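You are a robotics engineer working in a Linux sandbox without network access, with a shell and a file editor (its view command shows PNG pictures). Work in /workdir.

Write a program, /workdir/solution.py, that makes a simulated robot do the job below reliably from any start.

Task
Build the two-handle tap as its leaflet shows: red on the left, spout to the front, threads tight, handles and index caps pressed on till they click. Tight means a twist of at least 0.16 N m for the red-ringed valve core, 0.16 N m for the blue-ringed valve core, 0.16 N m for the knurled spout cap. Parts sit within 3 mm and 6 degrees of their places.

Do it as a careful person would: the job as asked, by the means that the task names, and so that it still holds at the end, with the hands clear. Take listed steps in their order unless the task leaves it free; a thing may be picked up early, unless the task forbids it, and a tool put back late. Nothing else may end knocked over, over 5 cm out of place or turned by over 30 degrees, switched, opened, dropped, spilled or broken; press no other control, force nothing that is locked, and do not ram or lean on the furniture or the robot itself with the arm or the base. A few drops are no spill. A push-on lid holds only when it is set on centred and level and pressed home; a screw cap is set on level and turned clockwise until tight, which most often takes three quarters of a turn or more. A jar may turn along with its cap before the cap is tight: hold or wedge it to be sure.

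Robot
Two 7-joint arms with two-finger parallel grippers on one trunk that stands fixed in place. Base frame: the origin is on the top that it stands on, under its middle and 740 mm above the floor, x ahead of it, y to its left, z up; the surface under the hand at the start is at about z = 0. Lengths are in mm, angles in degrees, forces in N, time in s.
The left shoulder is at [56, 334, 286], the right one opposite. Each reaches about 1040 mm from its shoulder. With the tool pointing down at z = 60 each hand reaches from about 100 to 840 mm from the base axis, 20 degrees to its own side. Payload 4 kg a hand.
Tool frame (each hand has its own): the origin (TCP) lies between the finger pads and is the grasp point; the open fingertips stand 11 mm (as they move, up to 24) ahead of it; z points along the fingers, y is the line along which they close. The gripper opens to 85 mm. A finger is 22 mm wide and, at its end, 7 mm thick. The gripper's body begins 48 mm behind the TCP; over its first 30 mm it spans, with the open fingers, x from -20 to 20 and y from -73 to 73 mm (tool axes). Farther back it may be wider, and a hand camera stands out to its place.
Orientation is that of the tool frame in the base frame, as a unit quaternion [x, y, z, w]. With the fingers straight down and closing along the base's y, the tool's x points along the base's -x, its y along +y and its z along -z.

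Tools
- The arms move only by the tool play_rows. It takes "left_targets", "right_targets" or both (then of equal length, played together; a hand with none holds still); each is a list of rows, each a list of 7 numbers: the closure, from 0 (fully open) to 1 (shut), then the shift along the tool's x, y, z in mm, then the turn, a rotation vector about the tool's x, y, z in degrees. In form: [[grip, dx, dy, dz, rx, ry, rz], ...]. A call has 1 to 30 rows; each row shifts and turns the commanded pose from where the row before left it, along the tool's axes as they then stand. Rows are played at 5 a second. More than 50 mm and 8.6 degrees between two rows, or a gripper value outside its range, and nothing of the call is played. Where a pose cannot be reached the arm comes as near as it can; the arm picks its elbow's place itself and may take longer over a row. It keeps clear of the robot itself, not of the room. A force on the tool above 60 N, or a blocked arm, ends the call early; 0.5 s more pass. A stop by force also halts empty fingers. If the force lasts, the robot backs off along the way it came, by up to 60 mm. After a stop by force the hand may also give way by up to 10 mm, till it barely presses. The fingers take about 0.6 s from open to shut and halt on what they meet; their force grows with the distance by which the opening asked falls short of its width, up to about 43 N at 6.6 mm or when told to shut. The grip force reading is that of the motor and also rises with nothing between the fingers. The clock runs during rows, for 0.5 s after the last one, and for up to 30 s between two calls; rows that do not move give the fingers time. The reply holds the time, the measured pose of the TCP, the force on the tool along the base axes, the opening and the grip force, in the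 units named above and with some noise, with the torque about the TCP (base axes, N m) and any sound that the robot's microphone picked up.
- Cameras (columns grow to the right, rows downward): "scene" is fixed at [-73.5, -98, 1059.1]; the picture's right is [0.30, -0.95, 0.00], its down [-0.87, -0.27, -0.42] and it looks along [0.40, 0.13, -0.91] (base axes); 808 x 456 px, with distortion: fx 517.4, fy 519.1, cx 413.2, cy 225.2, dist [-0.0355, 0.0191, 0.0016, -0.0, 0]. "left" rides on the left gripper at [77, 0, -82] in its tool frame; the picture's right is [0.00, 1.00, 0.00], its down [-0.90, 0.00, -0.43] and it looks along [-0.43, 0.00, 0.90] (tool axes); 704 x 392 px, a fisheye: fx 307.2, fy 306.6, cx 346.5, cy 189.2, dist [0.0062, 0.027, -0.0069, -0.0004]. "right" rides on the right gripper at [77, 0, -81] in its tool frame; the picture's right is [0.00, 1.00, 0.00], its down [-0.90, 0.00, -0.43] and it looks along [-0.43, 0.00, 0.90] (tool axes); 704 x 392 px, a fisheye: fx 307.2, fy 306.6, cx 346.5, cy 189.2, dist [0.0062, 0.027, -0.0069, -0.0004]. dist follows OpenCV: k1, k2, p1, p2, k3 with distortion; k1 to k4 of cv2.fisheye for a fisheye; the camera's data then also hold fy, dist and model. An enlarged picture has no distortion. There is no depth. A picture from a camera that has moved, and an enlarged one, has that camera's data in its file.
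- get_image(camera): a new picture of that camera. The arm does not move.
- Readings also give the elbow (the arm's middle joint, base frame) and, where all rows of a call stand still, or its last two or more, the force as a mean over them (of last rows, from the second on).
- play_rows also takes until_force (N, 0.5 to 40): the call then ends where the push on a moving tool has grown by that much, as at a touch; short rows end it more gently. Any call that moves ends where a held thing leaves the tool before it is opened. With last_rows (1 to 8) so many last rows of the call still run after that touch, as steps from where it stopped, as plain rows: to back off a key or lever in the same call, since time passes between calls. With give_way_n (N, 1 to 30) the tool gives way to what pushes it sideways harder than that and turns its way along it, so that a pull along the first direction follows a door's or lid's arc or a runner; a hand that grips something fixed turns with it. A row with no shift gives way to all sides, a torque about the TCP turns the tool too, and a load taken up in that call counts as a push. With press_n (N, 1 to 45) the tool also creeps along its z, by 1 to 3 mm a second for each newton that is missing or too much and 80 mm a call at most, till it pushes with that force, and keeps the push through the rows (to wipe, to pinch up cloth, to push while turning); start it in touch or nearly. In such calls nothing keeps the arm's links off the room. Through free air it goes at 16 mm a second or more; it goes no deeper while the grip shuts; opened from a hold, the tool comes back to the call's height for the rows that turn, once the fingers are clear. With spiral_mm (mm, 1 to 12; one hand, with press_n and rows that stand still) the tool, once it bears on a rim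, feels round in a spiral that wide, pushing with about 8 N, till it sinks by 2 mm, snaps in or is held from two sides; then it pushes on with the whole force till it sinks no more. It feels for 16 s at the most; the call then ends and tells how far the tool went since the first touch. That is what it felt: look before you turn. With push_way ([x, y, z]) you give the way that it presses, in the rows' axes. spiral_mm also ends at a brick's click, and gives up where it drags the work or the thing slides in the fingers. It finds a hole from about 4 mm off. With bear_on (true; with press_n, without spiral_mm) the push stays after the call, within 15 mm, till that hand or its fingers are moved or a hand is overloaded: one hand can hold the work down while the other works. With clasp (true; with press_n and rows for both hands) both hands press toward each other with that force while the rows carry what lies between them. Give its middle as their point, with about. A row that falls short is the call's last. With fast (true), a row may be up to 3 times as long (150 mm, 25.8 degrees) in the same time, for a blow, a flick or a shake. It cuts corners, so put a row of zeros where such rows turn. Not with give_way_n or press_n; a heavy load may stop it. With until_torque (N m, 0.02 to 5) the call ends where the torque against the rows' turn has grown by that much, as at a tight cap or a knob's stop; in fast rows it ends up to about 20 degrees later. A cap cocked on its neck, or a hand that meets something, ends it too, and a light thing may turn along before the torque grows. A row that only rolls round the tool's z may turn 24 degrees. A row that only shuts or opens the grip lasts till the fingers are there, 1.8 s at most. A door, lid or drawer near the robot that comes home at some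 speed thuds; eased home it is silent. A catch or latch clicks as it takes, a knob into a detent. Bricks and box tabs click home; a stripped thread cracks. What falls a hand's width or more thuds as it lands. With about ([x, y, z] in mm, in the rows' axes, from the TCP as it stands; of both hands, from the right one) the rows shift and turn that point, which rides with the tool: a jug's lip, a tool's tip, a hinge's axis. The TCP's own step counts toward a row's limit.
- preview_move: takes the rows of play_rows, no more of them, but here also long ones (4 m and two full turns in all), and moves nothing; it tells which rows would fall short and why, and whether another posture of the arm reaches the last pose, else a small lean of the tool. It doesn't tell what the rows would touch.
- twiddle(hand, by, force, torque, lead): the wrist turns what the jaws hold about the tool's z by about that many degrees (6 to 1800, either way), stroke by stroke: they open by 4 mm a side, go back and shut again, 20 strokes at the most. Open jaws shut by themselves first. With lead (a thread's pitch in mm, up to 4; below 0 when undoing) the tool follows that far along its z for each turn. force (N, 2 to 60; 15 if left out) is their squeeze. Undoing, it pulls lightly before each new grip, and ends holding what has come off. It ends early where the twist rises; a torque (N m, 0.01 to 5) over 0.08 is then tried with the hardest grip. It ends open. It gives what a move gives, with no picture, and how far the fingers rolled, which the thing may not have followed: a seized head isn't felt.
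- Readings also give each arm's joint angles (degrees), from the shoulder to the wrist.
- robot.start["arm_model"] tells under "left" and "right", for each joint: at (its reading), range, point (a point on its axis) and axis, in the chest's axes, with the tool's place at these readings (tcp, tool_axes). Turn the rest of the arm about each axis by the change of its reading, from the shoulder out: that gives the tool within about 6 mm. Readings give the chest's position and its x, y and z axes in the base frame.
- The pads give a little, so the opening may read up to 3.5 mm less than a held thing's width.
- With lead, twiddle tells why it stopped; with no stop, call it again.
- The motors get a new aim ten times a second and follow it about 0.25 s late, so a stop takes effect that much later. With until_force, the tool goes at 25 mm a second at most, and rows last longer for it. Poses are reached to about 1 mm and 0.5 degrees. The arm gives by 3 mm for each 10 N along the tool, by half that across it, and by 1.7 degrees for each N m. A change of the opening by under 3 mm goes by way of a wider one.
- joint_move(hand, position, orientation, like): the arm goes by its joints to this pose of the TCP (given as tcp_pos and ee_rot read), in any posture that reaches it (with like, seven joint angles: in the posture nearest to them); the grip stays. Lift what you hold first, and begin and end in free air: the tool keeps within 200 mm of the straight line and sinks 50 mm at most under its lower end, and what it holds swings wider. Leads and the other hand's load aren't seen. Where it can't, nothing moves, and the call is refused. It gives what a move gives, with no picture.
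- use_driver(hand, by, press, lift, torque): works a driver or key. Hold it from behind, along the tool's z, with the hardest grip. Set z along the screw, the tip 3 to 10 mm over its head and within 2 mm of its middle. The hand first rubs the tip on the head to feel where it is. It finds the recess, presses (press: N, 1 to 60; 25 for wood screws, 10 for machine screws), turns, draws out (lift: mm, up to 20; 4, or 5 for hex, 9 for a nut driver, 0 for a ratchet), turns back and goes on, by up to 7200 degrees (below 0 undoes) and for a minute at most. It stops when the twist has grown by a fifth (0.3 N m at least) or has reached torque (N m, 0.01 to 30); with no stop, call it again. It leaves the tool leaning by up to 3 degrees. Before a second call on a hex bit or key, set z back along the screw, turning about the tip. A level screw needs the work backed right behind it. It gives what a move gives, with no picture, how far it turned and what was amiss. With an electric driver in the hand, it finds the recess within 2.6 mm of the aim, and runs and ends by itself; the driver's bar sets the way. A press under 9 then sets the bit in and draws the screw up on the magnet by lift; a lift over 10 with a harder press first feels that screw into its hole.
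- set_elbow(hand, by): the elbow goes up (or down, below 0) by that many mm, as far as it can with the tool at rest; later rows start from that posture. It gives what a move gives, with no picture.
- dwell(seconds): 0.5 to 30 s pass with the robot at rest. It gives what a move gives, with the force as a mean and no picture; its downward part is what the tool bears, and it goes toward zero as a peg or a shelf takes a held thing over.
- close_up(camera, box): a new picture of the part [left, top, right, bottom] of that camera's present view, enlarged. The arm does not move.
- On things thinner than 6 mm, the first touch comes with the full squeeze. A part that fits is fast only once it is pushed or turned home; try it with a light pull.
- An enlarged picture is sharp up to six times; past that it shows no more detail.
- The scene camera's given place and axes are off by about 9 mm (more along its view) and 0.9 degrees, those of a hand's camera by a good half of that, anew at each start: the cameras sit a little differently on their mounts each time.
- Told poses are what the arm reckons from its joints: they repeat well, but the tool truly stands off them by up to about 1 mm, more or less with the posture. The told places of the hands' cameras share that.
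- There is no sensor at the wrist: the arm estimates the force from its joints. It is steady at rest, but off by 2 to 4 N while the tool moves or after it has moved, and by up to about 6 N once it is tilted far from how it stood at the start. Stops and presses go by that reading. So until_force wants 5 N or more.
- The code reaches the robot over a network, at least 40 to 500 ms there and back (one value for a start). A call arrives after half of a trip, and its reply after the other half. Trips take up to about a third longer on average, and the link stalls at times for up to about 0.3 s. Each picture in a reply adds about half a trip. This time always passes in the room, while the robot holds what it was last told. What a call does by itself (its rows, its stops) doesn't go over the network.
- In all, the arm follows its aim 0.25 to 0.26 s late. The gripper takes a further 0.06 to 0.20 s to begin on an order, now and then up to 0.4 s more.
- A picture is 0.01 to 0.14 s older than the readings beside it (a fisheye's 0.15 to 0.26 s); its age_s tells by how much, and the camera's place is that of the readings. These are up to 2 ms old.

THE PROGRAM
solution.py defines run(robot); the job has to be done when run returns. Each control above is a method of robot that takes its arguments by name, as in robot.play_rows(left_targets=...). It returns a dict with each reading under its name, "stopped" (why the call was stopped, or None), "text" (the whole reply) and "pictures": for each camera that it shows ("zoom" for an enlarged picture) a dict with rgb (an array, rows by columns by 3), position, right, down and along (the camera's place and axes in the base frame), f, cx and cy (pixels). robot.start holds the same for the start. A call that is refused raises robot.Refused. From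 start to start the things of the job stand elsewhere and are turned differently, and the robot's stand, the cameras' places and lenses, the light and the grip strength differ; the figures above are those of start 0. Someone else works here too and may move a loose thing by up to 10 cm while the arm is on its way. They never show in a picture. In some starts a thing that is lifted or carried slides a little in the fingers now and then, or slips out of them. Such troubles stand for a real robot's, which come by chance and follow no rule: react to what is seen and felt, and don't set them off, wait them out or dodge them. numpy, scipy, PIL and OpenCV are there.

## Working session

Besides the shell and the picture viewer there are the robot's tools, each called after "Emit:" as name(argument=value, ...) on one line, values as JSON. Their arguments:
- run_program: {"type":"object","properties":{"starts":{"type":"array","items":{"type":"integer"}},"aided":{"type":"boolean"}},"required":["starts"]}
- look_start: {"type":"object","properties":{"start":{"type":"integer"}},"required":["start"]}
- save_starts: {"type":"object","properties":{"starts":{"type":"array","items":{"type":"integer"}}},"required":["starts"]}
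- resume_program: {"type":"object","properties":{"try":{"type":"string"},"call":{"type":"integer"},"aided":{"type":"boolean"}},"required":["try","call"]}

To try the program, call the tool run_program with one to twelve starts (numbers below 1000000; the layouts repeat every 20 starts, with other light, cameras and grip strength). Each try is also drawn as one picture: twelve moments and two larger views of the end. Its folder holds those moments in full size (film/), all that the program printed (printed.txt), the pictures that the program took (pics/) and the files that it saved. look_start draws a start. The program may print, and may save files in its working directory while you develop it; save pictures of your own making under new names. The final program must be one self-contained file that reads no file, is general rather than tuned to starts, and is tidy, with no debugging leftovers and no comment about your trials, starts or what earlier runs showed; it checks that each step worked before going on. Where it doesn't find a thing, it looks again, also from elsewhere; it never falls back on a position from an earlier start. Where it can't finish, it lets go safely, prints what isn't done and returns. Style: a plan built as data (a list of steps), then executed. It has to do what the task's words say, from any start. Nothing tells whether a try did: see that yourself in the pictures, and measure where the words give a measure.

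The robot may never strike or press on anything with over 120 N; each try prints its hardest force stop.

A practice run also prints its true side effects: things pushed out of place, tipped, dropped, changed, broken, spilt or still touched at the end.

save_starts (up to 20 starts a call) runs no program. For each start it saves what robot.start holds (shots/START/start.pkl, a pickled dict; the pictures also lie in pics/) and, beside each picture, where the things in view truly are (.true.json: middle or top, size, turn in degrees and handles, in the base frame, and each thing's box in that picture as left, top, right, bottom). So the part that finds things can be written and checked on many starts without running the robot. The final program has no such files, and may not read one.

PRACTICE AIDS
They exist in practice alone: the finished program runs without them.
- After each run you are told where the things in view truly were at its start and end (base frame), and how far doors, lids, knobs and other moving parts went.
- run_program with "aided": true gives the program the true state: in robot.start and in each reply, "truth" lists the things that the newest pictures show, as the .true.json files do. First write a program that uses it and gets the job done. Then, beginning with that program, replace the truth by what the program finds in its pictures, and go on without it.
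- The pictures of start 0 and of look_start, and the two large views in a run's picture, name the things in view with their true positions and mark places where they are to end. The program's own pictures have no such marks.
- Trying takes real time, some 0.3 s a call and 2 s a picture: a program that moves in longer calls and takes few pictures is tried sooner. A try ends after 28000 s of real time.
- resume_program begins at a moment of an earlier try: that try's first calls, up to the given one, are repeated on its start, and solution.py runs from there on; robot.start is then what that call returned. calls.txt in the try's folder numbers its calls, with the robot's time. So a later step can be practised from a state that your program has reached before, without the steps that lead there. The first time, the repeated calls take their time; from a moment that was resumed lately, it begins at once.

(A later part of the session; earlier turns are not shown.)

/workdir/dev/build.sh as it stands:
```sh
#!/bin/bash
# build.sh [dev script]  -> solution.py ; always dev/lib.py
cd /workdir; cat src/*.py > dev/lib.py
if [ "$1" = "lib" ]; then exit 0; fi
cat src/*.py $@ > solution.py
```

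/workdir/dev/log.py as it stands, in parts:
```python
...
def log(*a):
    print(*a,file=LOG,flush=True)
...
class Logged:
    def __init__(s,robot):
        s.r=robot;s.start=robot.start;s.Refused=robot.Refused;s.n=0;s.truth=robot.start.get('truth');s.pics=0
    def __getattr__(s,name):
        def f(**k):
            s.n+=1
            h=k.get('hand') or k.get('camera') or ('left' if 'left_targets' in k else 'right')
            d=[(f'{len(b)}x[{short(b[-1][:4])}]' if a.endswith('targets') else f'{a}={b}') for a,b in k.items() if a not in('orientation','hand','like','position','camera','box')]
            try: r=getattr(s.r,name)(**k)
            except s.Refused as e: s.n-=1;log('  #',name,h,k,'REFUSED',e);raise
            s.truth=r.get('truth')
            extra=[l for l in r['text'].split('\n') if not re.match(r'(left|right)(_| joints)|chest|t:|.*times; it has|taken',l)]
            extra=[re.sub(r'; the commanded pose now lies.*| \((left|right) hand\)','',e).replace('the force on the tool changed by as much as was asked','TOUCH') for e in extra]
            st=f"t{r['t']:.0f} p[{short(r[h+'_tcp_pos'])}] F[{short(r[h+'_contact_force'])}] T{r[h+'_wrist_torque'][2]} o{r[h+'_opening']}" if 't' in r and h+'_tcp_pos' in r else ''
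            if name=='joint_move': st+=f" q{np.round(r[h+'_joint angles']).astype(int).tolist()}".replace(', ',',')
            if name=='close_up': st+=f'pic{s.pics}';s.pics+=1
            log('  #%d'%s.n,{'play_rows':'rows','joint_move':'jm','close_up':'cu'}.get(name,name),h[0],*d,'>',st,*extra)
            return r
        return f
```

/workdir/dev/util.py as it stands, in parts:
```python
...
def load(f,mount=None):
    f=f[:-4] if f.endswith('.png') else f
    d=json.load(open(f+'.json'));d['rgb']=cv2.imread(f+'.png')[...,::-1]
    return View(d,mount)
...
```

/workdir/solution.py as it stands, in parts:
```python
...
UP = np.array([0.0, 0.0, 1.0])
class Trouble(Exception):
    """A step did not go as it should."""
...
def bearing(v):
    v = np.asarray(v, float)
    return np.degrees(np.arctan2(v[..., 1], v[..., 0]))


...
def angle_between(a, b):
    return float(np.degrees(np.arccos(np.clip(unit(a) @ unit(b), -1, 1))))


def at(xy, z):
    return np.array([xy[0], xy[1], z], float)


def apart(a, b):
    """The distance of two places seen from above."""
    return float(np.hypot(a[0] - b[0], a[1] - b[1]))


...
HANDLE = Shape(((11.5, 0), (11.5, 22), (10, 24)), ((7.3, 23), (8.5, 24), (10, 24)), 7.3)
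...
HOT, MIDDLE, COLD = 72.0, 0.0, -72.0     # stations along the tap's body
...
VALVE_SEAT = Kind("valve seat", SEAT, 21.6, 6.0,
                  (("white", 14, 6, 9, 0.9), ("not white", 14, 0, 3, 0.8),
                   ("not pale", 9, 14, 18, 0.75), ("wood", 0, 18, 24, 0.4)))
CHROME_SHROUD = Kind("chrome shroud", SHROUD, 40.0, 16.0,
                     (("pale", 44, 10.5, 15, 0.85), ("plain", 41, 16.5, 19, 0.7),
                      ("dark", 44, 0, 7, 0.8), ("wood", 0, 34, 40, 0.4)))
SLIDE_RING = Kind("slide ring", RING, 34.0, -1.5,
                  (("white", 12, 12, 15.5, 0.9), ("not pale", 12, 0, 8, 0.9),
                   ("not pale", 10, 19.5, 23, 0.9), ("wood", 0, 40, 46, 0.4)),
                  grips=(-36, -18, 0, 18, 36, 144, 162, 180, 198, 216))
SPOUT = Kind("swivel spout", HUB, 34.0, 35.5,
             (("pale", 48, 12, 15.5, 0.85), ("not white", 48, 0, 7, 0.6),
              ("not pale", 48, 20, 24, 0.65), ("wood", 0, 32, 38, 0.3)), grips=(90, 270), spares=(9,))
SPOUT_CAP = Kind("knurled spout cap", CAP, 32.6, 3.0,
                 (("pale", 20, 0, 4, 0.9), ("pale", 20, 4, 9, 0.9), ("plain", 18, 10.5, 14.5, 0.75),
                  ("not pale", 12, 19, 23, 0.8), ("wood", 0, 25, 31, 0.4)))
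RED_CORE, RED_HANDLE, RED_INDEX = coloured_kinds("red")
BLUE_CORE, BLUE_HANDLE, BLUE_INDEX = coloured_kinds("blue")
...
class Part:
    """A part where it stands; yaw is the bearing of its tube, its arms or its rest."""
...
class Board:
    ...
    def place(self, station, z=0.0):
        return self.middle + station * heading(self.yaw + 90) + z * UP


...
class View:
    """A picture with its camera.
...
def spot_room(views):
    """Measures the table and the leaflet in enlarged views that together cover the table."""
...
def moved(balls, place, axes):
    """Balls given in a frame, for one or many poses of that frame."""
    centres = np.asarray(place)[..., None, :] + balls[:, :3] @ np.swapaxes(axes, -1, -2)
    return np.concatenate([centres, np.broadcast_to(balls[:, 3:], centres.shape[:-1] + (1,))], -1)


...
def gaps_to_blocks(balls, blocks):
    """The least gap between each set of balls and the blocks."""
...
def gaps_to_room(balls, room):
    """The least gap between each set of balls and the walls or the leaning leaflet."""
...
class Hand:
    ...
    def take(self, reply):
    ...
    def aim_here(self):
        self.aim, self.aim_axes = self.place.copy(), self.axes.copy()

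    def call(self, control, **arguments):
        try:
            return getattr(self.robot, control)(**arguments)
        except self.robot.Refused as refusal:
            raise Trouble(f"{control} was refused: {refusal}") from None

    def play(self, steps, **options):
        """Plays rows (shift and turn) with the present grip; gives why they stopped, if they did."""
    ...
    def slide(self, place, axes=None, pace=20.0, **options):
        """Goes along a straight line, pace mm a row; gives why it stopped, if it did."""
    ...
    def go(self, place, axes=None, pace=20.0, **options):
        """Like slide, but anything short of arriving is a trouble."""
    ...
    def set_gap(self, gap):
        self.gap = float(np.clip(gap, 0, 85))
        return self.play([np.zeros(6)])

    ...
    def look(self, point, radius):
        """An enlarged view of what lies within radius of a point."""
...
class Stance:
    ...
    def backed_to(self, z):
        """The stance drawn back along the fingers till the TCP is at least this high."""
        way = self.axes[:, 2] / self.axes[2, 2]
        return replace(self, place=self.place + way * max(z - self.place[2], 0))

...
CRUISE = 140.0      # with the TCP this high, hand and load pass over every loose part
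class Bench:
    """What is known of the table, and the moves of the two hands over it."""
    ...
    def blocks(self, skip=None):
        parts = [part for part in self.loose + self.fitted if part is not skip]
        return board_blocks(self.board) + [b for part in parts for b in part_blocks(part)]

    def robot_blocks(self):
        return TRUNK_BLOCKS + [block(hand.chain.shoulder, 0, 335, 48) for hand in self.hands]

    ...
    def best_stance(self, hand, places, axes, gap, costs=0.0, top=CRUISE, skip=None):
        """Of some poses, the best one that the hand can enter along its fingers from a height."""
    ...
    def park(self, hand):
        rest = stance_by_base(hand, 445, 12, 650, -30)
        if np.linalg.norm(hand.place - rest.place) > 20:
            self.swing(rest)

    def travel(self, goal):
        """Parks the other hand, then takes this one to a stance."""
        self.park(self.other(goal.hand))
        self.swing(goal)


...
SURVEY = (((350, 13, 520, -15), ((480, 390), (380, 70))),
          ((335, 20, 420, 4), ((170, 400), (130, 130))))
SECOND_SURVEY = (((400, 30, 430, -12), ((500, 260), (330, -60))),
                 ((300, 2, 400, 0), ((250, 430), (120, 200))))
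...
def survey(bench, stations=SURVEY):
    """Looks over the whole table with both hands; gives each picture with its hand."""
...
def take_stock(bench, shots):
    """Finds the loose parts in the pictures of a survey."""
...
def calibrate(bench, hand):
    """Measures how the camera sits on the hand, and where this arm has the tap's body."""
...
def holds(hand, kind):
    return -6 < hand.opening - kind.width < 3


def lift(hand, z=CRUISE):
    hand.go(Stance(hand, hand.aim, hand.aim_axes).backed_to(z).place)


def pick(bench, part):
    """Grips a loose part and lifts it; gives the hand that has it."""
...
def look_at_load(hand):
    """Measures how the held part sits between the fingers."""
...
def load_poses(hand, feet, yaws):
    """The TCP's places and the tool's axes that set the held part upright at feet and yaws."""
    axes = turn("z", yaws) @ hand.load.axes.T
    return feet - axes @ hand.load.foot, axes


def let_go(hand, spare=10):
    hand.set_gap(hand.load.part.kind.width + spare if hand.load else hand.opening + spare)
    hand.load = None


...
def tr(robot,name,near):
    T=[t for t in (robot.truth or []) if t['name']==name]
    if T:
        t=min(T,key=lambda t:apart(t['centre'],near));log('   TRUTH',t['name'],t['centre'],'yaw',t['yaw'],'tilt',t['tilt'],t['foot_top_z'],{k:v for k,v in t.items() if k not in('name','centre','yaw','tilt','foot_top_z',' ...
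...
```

View /workdir/runs/013_start0/film.png

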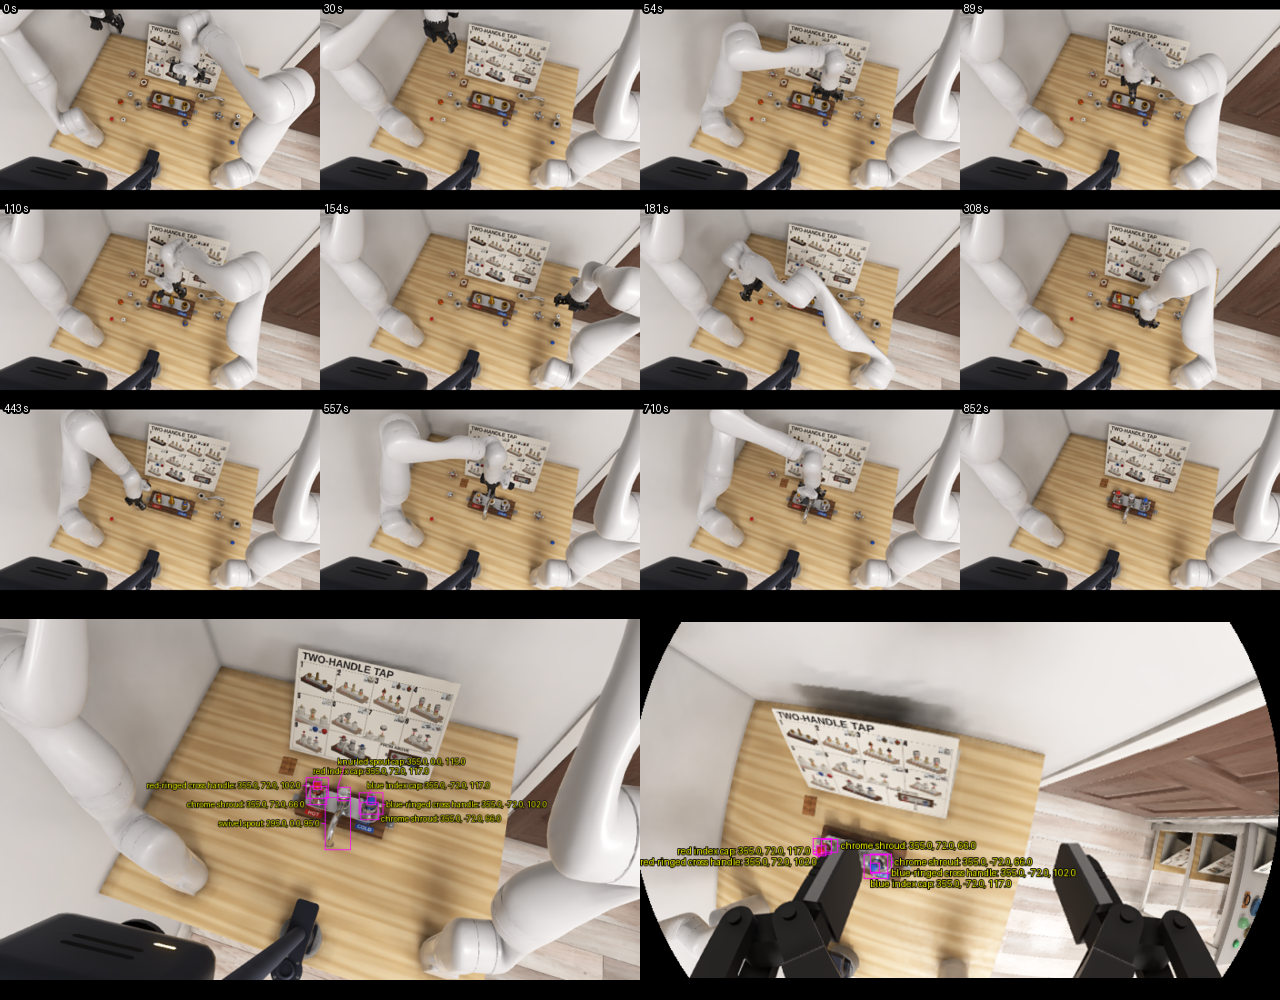

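```bash
cd /workdir && cat > dev/t_second.py <<'EOF'


note=log
STEPS=[(VALVE_SEAT,HOT,70,65.5,'drop'),(VALVE_SEAT,COLD,70,65.5,'drop'),(RED_CORE,HOT,70,58,'screw'),(BLUE_CORE,COLD,70,58,'screw'),
 (CHROME_SHROUD,HOT,105,44,'set'),(CHROME_SHROUD,COLD,105,44,'set'),(SLIDE_RING,MIDDLE,114.5,55,'drop'),(SPOUT,MIDDLE,114.5,57,'set'),(SPOUT_CAP,MIDDLE,114.5,105,'screw'),
 (RED_HANDLE,HOT,105,91,'press'),(BLUE_HANDLE,COLD,105,91,'press'),(RED_INDEX,HOT,115,109,'press'),(BLUE_INDEX,COLD,115,109,'press')]
def set_down(b,h):
    part=h.load.part
    spots=np.array([at(p,0) for p in product(range(160,480,20),range(-300,301,20))])
    ball=np.array([[0,0,20,70.]])
    free=gaps_to_blocks(moved(ball,spots,np.eye(3)),b.blocks()+b.robot_blocks())
    free=np.minimum(free,gaps_to_room(moved(ball,spots,np.eye(3)),b.room))
    ok=np.array([apart(s,h.chain.shoulder)>290 for s in spots])
    cost=-free+0.03*np.linalg.norm(spots-h.place,axis=1)+1000*~ok
    spot=spots[cost.argmin()]
    yaws=np.arange(0,360,15.)
    st=b.best_stance(h,*load_poses(h,spot,yaws),part.kind.width+10)
    b.travel(st.backed_to(CRUISE))
    h.go(st.place+8*UP)
    h.slide(st.place-2*UP,pace=2,until_force=6)
    part.foot=at(h.place+h.axes@h.load.foot,0);part.yaw=bearing((h.axes@h.load.axes)[:,0])
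    let_go(h);lift(h);b.loose.append(part)
def run(robot):
    robot=Logged(robot)
    try: main(robot)
    except Exception as e:
        import traceback;log(traceback.format_exc());print(repr(e)[:150])
def main(robot):
    b=Bench(robot,[s[0] for s in STEPS]);robot.bench=b
    shots=survey(b)
    V=[View(p) for *_,p in shots]
    sc,b.board=max(map(spot_board,V),key=lambda x:x[0]);b.room=spot_room(V);log(sc,b.board,b.room)
    for h in b.hands:
        calibrate(b,h);log(h.mount,h.board)
    import pickle;pickle.dump({h.side:(h.mount,h.drift,h.board.middle,h.board.yaw,h.camera_place,h.camera_axes) for h in b.hands},open('cal.pkl','wb'))
    take_stock(b,shots)
    for p in b.loose: log(p.kind.name,p.foot,round(p.yaw),round(p.score,2))
    for kind,station,entry,home,how in STEPS:
      for attempt in range(4):
       try:
        log('=====',kind.name,attempt,time.process_time())
        for S in (SURVEY,SECOND_SURVEY):
            if not any(p.kind is kind for p in b.loose):
                for h in b.hands: h.set_gap(85);b.park(h)
                take_stock(b,survey(b,S))
                for p in b.loose: log(p.kind.name,p.foot,round(p.yaw),round(p.score,2))
        part=min((p for p in b.loose if p.kind is kind),key=lambda p:apart(p.foot,b.board.place(station)))
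        h=pick(b,part)
        if angle_between(h.axes[:,2],-UP)>5:
            set_down(b,h);h=pick(b,part)
        yaws=h.board.yaw+(np.array([180.]) if kind is SPOUT else np.arange(0,360,90.) if kind.shape is HANDLE else np.arange(0,360,15.))
        st=b.best_stance(h,*load_poses(h,h.board.place(station,home),yaws),kind.width+10,top=180)
        zt=lambda z: st.place+(z-home)*UP
        b.travel(st.backed_to(max(180,zt(entry+30)[2])))
        if not holds(h,kind): raise Trouble('lost')
        look_at_load(h)
        h.go(zt(entry+4))
        stop=h.slide(zt(home-(0 if how=='drop' else 3)),pace=3,until_force=8)
        z=h.place[2]-st.place[2]+home
        log('   foot z',z)
        if z>home+(7.5 if how=='screw' else 4):
            h.play([np.zeros(6)]*3,press_n=10,spiral_mm=5);log('   foot z',h.place[2]-st.place[2]+home)
            stop=h.slide(at(h.place,zt(home-(0 if how=='drop' else 3))[2]),pace=3,until_force=8);log('   foot z',h.place[2]-st.place[2]+home)
        if how=='screw':
            for k in range(3):
                r=h.take(h.call('twiddle',hand=h.side,by=1500,force=25,torque=0.3,lead=1.5));h.aim_here();h.gap=h.opening
                if r['stopped'] or 'tight' in r['text']: break
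        if how=='press':
            h.play([np.zeros(6)]*8,press_n=30)
            log('   foot z',h.place[2]-st.place[2]+home)
        let_go(h)
        lift(h,190);h.set_gap(85)
        b.fitted.append(Part(kind,h.board.place(station,home),yaws[0]));b.wanted.remove(kind)
        h.look(h.board.place(station,home+kind.shape.height/2),40);robot.tr(kind.name,h.place)
        break
       except Trouble as e:
        log('!!!!! TROUBLE',e)
        for h in b.hands:
            if h.load and holds(h,kind): raise
            h.load=None
            if h.place[2]<135: h.set_gap(max(h.opening,kind.width)+8);lift(h)
      else: raise Trouble('gave up')
    for h in b.hands: b.park(h)
EOF
python3 - <<'EOF'
s=open('/workdir/dev/log.py').read()
s=s.replace("s.pics=0\n","s.pics=0;s.known=[dict(t) for t in s.truth or []];s.bench=None;s.rel=None\n"+'''    def tr(s,name,near):
        T=[t for t in (s.truth or []) if t['name']==name]
        if T:
            t=min(T,key=lambda t:apart(t['centre'],near));log('   TRUTH',t['name'],t['centre'],'yaw',t['yaw'],'tilt',t['tilt'])
    def watch(s,r):
        held=[h for h in (s.bench.hands if s.bench else []) if h.load]
        if not held: s.rel=None
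        for t in s.truth or []:
            same=[k for k in s.known if k['name']==t['name']]
            d=lambda k:np.linalg.norm(np.subtract(k['centre'],t['centre']))
            if len(same)<(2 if t['name'] in('valve seat','chrome shroud') else 1) and not any(d(k)<4 for k in same): s.known.append(dict(t));continue
            k=min(same,key=d)
            h=held[0] if held else None
            if h and h.load.part.kind.name==t['name'] and (k.get('held') or apart(t['centre'],r[h.side+'_tcp_pos'])<(70 if 'swivel' in t['name'] else 25)):
                R=Rotation.from_quat(r[h.side+'_ee_rot']).as_matrix();rel=np.append((np.array(t['centre'])-r[h.side+'_tcp_pos'])@R,t['tilt']/2);k['held']=1
                if s.rel is None or np.abs(rel-s.rel).max()>1.6: log('   HELD' if s.rel is None else '   SLID',t['name'],rel[:3],'tilt',t['tilt'],'exp',h.load.foot+h.load.axes[:,2]*h.load.part.kind.shape.height/2);s.rel=rel
            else:
                if not k.get('held') and (d(k)>3 or abs(k['tilt']-t['tilt'])>6): log('   MOVED',t['name'],k['centre'],'->',t['centre'],'yaw',k['yaw'],t['yaw'],'tilt',t['tilt'])
                k['held']=0
            k.update(t)
''')
s=s.replace("            return r\n","            if 'left_tcp_pos' in r: s.last=r\n            s.watch(s.last)\n            return r\n")
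open('/workdir/dev/log.py','w').write(s)
EOF
dev/build.sh dev/log.py dev/t_second.py && python3 -c "import ast;ast.parse(open('solution.py').read())"
```

```text
(no output)
```

Emit:
run_program(starts=[21,22,23,25,26,27], aided=true)

```text
start 21: the program ran to its end; ended at 458 s after 143 calls; force stops 0; side effects: none; picture: runs/014_start21/film.png
truly, at the start (base frame, mm): valve seat middle [220.0, -28.0, 7.0], turned 11.0 degrees; chrome shroud middle [374.0, 386.0, 22.0], turned 176.0 degrees; valve seat middle [247.0, 22.0, 7.0], turned -112.0 degrees; chrome shroud middle [275.0, -169.0, 22.0], turned 129.0 degrees; slide ring middle [346.0, 231.0, 10.0], turned -91.0 degrees; swivel spout middle [469.0, -127.0, 40.0], turned -9.0 degrees; red-ringed valve core middle [302.0, 167.0, 23.0], turned -63.0 degrees; red-ringed cross handle middle [246.0, 241.0, 12.0], turned -113.0 degrees; red index cap middle [218.0, 331.0, 8.0], turned -117.0 degrees; blue-ringed valve core middle [116.0, -253.0, 23.0], turned 6.0 degrees; blue-ringed cross handle middle [320.0, -269.0, 12.0], turned 89.0 degrees; blue index cap middle [402.0, -303.0, 8.0], turned -114.0 degrees; knurled spout cap middle [452.0, 288.0, 10.0], turned 7.0 degrees; ring rest middle [346.0, 231.0, 4.0], turned -91.0 degrees; two-handle tap leaflet middle [618.0, 41.0, 133.0], turned -90.0 degrees
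truly, at the end (base frame, mm): valve seat middle [355.0, -71.0, 51.0], turned -21.0 degrees; chrome shroud middle [374.0, 386.0, 22.0], turned 176.0 degrees; valve seat middle [356.0, 72.0, 51.0], turned -124.0 degrees; chrome shroud middle [355.0, 72.0, 66.0], turned -171.0 degrees; slide ring middle [346.0, 231.0, 10.0], turned -91.0 degrees; swivel spout middle [469.0, -127.0, 40.0], turned -9.0 degrees; red-ringed valve core middle [355.0, 72.0, 81.0], turned -48.0 degrees; red-ringed cross handle middle [246.0, 241.0, 12.0], turned -113.0 degrees; red index cap middle [218.0, 331.0, 8.0], turned -117.0 degrees; blue-ringed valve core middle [355.0, -72.0, 81.0], turned -39.0 degrees; blue-ringed cross handle middle [320.0, -269.0, 12.0], turned 89.0 degrees; blue index cap middle [402.0, -303.0, 8.0], turned -114.0 degrees; knurled spout cap middle [452.0, 288.0, 10.0], turned 7.0 degrees; ring rest middle [346.0, 231.0, 4.0], turned -91.0 degrees; two-handle tap leaflet middle [618.0, 41.0, 133.0], turned -90.0 degrees
Trouble('gave up')

start 22: the program ran to its end; ended at 800 s after 278 calls; force stops 0; side effects: none; picture: runs/014_start22/film.png
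truly, at the start (base frame, mm): valve seat middle [331.0, 74.0, 7.0], turned 149.0 degrees; chrome shroud middle [92.0, 18.0, 22.0], turned -95.0 degrees; valve seat middle [234.0, -92.0, 7.0], turned 31.0 degrees; chrome shroud middle [209.0, -205.0, 22.0], turned 122.0 degrees; slide ring middle [424.0, 87.0, 10.0], turned -88.0 degrees; swivel spout middle [453.0, -386.0, 40.0], turned 1.0 degrees; red-ringed valve core middle [227.0, 15.0, 23.0], turned 155.0 degrees; red-ringed cross handle middle [410.0, 249.0, 12.0], turned -9.0 degrees; red index cap middle [224.0, 132.0, 8.0], turned 144.0 degrees; blue-ringed valve core middle [157.0, -30.0, 23.0], turned -156.0 degrees; blue-ringed cross handle middle [293.0, -364.0, 12.0], turned 111.0 degrees; blue index cap middle [197.0, -360.0, 8.0], turned -75.0 degrees; knurled spout cap middle [512.0, 170.0, 10.0], turned -125.0 degrees; ring rest middle [424.0, 87.0, 4.0], turned -88.0 degrees; two-handle tap leaflet middle [625.0, -130.0, 133.0], turned -92.0 degrees
truly, at the end (base frame, mm): valve seat middle [355.0, -28.0, 51.0], turned 135.0 degrees; chrome shroud middle [356.0, -172.0, 66.0], turned -155.0 degrees; valve seat middle [355.0, -172.0, 51.0], turned 5.0 degrees; chrome shroud middle [355.0, -28.0, 66.0], turned 137.0 degrees; slide ring middle [355.0, -100.0, 55.0], turned -135.0 degrees; swivel spout middle [295.0, -100.0, 95.0], turned -90.0 degrees; red-ringed valve core middle [355.0, -28.0, 81.0], turned 140.0 degrees; red-ringed cross handle middle [355.0, -28.0, 102.0], turned 0.0 degrees; red index cap middle [224.0, 132.0, 8.0], turned 144.0 degrees; blue-ringed valve core middle [355.0, -172.0, 81.0], turned 160.0 degrees; blue-ringed cross handle middle [294.0, -364.0, 12.0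], turned 111.0 degrees; blue index cap middle [197.0, -360.0, 8.0], turned -75.0 degrees; knurled spout cap middle [355.0, -100.0, 115.0], turned -169.0 degrees; two-handle tap leaflet middle [625.0, -130.0, 133.0], turned -92.0 degrees
Trouble('gave up')

start 23: the program ran to its end; ended at 307 s after 105 calls; force stops 0; side effects: mixer core cold is still touched; picture: runs/014_start23/film.png
truly, at the start (base frame, mm): valve seat middle [276.0, 136.0, 7.0], turned 125.0 degrees; chrome shroud middle [361.0, 258.0, 22.0], turned 109.0 degrees; valve seat middle [129.0, -120.0, 7.0], turned 147.0 degrees; chrome shroud middle [351.0, 34.0, 22.0], turned 85.0 degrees; slide ring middle [258.0, 213.0, 10.0], turned -94.0 degrees; swivel spout middle [364.0, -303.0, 40.0], turned 11.0 degrees; red-ringed valve core middle [161.0, 91.0, 23.0], turned 6.0 degrees; red-ringed cross handle middle [154.0, 221.0, 12.0], turned -59.0 degrees; red index cap middle [305.0, 336.0, 8.0], turned 85.0 degrees; blue-ringed valve core middle [474.0, -320.0, 23.0], turned 56.0 degrees; blue-ringed cross handle middle [221.0, -303.0, 12.0], turned 23.0 degrees; blue index cap middle [287.0, -435.0, 8.0], turned 79.0 degrees; knurled spout cap middle [444.0, 267.0, 10.0], turned -133.0 degrees; two-handle tap leaflet middle [524.0, -50.0, 133.0], turned -90.0 degrees; ring rest middle [258.0, 213.0, 4.0], turned -94.0 degrees
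truly, at the end (base frame, mm): valve seat middle [254.0, 22.0, 51.0], turned 89.0 degrees; chrome shroud middle [361.0, 258.0, 22.0], turned 109.0 degrees; valve seat middle [255.0, -122.0, 51.0], turned -162.0 degrees; chrome shroud middle [351.0, 34.0, 22.0], turned 85.0 degrees; slide ring middle [258.0, 213.0, 10.0], turned -94.0 degrees; swivel spout middle [364.0, -303.0, 40.0], turned 11.0 degrees; red-ringed valve core middle [255.0, 22.0, 81.0], turned 8.0 degrees; red-ringed cross handle middle [154.0, 221.0, 12.0], turned -59.0 degrees; red index cap middle [305.0, 336.0, 8.0], turned 85.0 degrees; blue-ringed valve core middle [466.0, -347.0, 126.0], turned 56.0 degrees; blue-ringed cross handle middle [221.0, -303.0, 12.0], turned 23.0 degrees; blue index cap middle [287.0, -435.0, 8.0], turned 79.0 degrees; knurled spout cap middle [444.0, 267.0, 10.0], turned -133.0 degrees; two-handle tap leaflet middle [524.0, -50.0, 133.0], turned -90.0 degrees
Trouble('the right hand has no clear way')

start 25: the program ran to its end; ended at 299 s after 109 calls; force stops 0; side effects: none; picture: runs/014_start25/film.png
truly, at the start (base frame, mm): valve seat middle [508.0, 336.0, 7.0], turned 144.0 degrees; chrome shroud middle [173.0, 99.0, 22.0], turned 107.0 degrees; valve seat middle [294.0, -136.0, 7.0], turned -137.0 degrees; chrome shroud middle [416.0, 184.0, 22.0], turned 130.0 degrees; slide ring middle [406.0, 296.0, 10.0], turned -111.0 degrees; swivel spout middle [393.0, -256.0, 40.0], turned 3.0 degrees; red-ringed valve core middle [317.0, 285.0, 23.0], turned -11.0 degrees; red-ringed cross handle middle [380.0, 402.0, 12.0], turned -117.0 degrees; red index cap middle [297.0, 398.0, 8.0], turned 95.0 degrees; blue-ringed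 valve core middle [7.0, -200.0, 23.0], turned -150.0 degrees; blue-ringed cross handle middle [219.0, -188.0, 12.0], turned 25.0 degrees; blue index cap middle [173.0, -277.0, 8.0], turned -57.0 degrees; knurled spout cap middle [464.0, 419.0, 10.0], turned 93.0 degrees; two-handle tap leaflet middle [574.0, 50.0, 133.0], turned -90.0 degrees; ring rest middle [406.0, 296.0, 4.0], turned -111.0 degrees
truly, at the end (base frame, mm): valve seat middle [305.0, -22.0, 51.0], turned 79.0 degrees; chrome shroud middle [173.0, 99.0, 22.0], turned 107.0 degrees; valve seat middle [305.0, 122.0, 51.0], turned -131.0 degrees; chrome shroud middle [416.0, 184.0, 22.0], turned 130.0 degrees; slide ring middle [406.0, 296.0, 10.0], turned -111.0 degrees; swivel spout middle [393.0, -256.0, 40.0], turned 3.0 degrees; red-ringed valve core middle [305.0, 122.0, 81.0], turned -39.0 degrees; red-ringed cross handle middle [380.0, 402.0, 12.0], turned -117.0 degrees; red index cap middle [297.0, 398.0, 8.0], turned 95.0 degrees; blue-ringed valve core middle [7.0, -200.0, 23.0], turned -150.0 degrees; blue-ringed cross handle middle [219.0, -188.0, 12.0], turned 25.0 degrees; blue index cap middle [173.0, -277.0, 8.0], turned -57.0 degrees; knurled spout cap middle [464.0, 419.0, 10.0], turned 93.0 degrees
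Trouble('gave up')

start 26: the program ran to its end; ended at 287 s after 155 calls; force stops 0; side effects: none; picture: runs/014_start26/film.png
truly, at the start (base frame, mm): valve seat middle [165.0, 252.0, 7.0], turned -171.0 degrees; chrome shroud middle [207.0, -45.0, 22.0], turned 27.0 degrees; valve seat middle [448.0, -52.0, 7.0], turned -49.0 degrees; chrome shroud middle [202.0, -284.0, 22.0], turned 176.0 degrees; slide ring middle [421.0, 139.0, 10.0], turned -56.0 degrees; swivel spout middle [454.0, -207.0, 40.0], turned -3.0 degrees; red-ringed valve core middle [214.0, 88.0, 23.0], turned 106.0 degrees; red-ringed cross handle middle [459.0, 261.0, 12.0], turned -86.0 degrees; red index cap middle [238.0, 202.0, 8.0], turned -128.0 degrees; blue-ringed valve core middle [265.0, -221.0, 23.0], turned -60.0 degrees; blue-ringed cross handle middle [353.0, -261.0, 12.0], turned -90.0 degrees; blue index cap middle [272.0, -340.0, 8.0], turned -84.0 degrees; knurled spout cap middle [568.0, 231.0, 10.0], turned -146.0 degrees; ring rest middle [421.0, 139.0, 4.0], turned -56.0 degrees; two-handle tap leaflet middle [615.0, -56.0, 133.0], turned -94.0 degrees
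truly, at the end (base frame, mm): valve seat middle [355.0, -122.0, 51.0], turned 127.0 degrees; chrome shroud middle [207.0, -45.0, 22.0], turned 27.0 degrees; valve seat middle [355.0, 22.0, 51.0], turned -70.0 degrees; chrome shroud middle [202.0, -284.0, 22.0], turned 176.0 degrees; slide ring middle [421.0, 139.0, 10.0], turned -56.0 degrees; swivel spout middle [454.0, -207.0, 40.0], turned -3.0 degrees; red-ringed valve core middle [129.0, 101.0, 14.0], turned 12.0 degrees; red-ringed cross handle middle [459.0, 261.0, 12.0], turned -86.0 degrees; red index cap middle [238.0, 202.0, 8.0], turned -128.0 degrees; blue-ringed valve core middle [265.0, -221.0, 23.0], turned -60.0 degrees; blue-ringed cross handle middle [353.0, -261.0, 12.0], turned -90.0 degrees; blue index cap middle [272.0, -340.0, 8.0], turned -84.0 degrees; knurled spout cap middle [568.0, 231.0, 10.0], turned -146.0 degrees; ring rest middle [421.0, 139.0, 4.0], turned -56.0 degrees
ValueError('min() iterable argument is empty')

start 27: the program ran to its end; ended at 511 s after 172 calls; force stops 0; side effects: none; picture: runs/014_start27/film.png
truly, at the start (base frame, mm): valve seat middle [270.0, 110.0, 7.0], turned -59.0 degrees; chrome shroud middle [526.0, 241.0, 22.0], turned -80.0 degrees; valve seat middle [190.0, -47.0, 7.0], turned -119.0 degrees; chrome shroud middle [459.0, -170.0, 22.0], turned -170.0 degrees; slide ring middle [444.0, 54.0, 10.0], turned -110.0 degrees; swivel spout middle [500.0, -382.0, 40.0], turned -18.0 degrees; red-ringed valve core middle [265.0, -139.0, 23.0], turned -92.0 degrees; red-ringed cross handle middle [280.0, 175.0, 12.0], turned 101.0 degrees; red index cap middle [350.0, 121.0, 8.0], turned 60.0 degrees; blue-ringed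 valve core middle [460.0, -235.0, 23.0], turned -1.0 degrees; blue-ringed cross handle middle [377.0, -317.0, 12.0], turned -23.0 degrees; blue index cap middle [327.0, -424.0, 8.0], turned -111.0 degrees; knurled spout cap middle [446.0, 190.0, 10.0], turned -18.0 degrees; two-handle tap leaflet middle [619.0, -41.0, 133.0], turned -91.0 degrees; ring rest middle [444.0, 54.0, 4.0], turned -110.0 degrees
truly, at the end (base frame, mm): valve seat middle [355.0, -28.0, 51.0], turned -91.0 degrees; chrome shroud middle [526.0, 241.0, 22.0], turned -80.0 degrees; valve seat middle [355.0, -172.0, 51.0], turned -154.0 degrees; chrome shroud middle [355.0, -28.0, 66.0], turned -110.0 degrees; slide ring middle [444.0, 54.0, 10.0], turned -110.0 degrees; swivel spout middle [500.0, -382.0, 40.0], turned -18.0 degrees; red-ringed valve core middle [355.0, -28.0, 81.0], turned -93.0 degrees; red-ringed cross handle middle [280.0, 175.0, 12.0], turned 101.0 degrees; red index cap middle [350.0, 121.0, 8.0], turned 60.0 degrees; blue-ringed valve core middle [355.0, -172.0, 81.0], turned 16.0 degrees; blue-ringed cross handle middle [377.0, -317.0, 12.0], turned -23.0 degrees; blue index cap middle [327.0, -424.0, 8.0], turned -111.0 degrees; knurled spout cap middle [446.0, 190.0, 10.0], turned -18.0 degrees; two-handle tap leaflet middle [619.0, -41.0, 133.0], turned -91.0 degrees
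Trouble('gave up')
```

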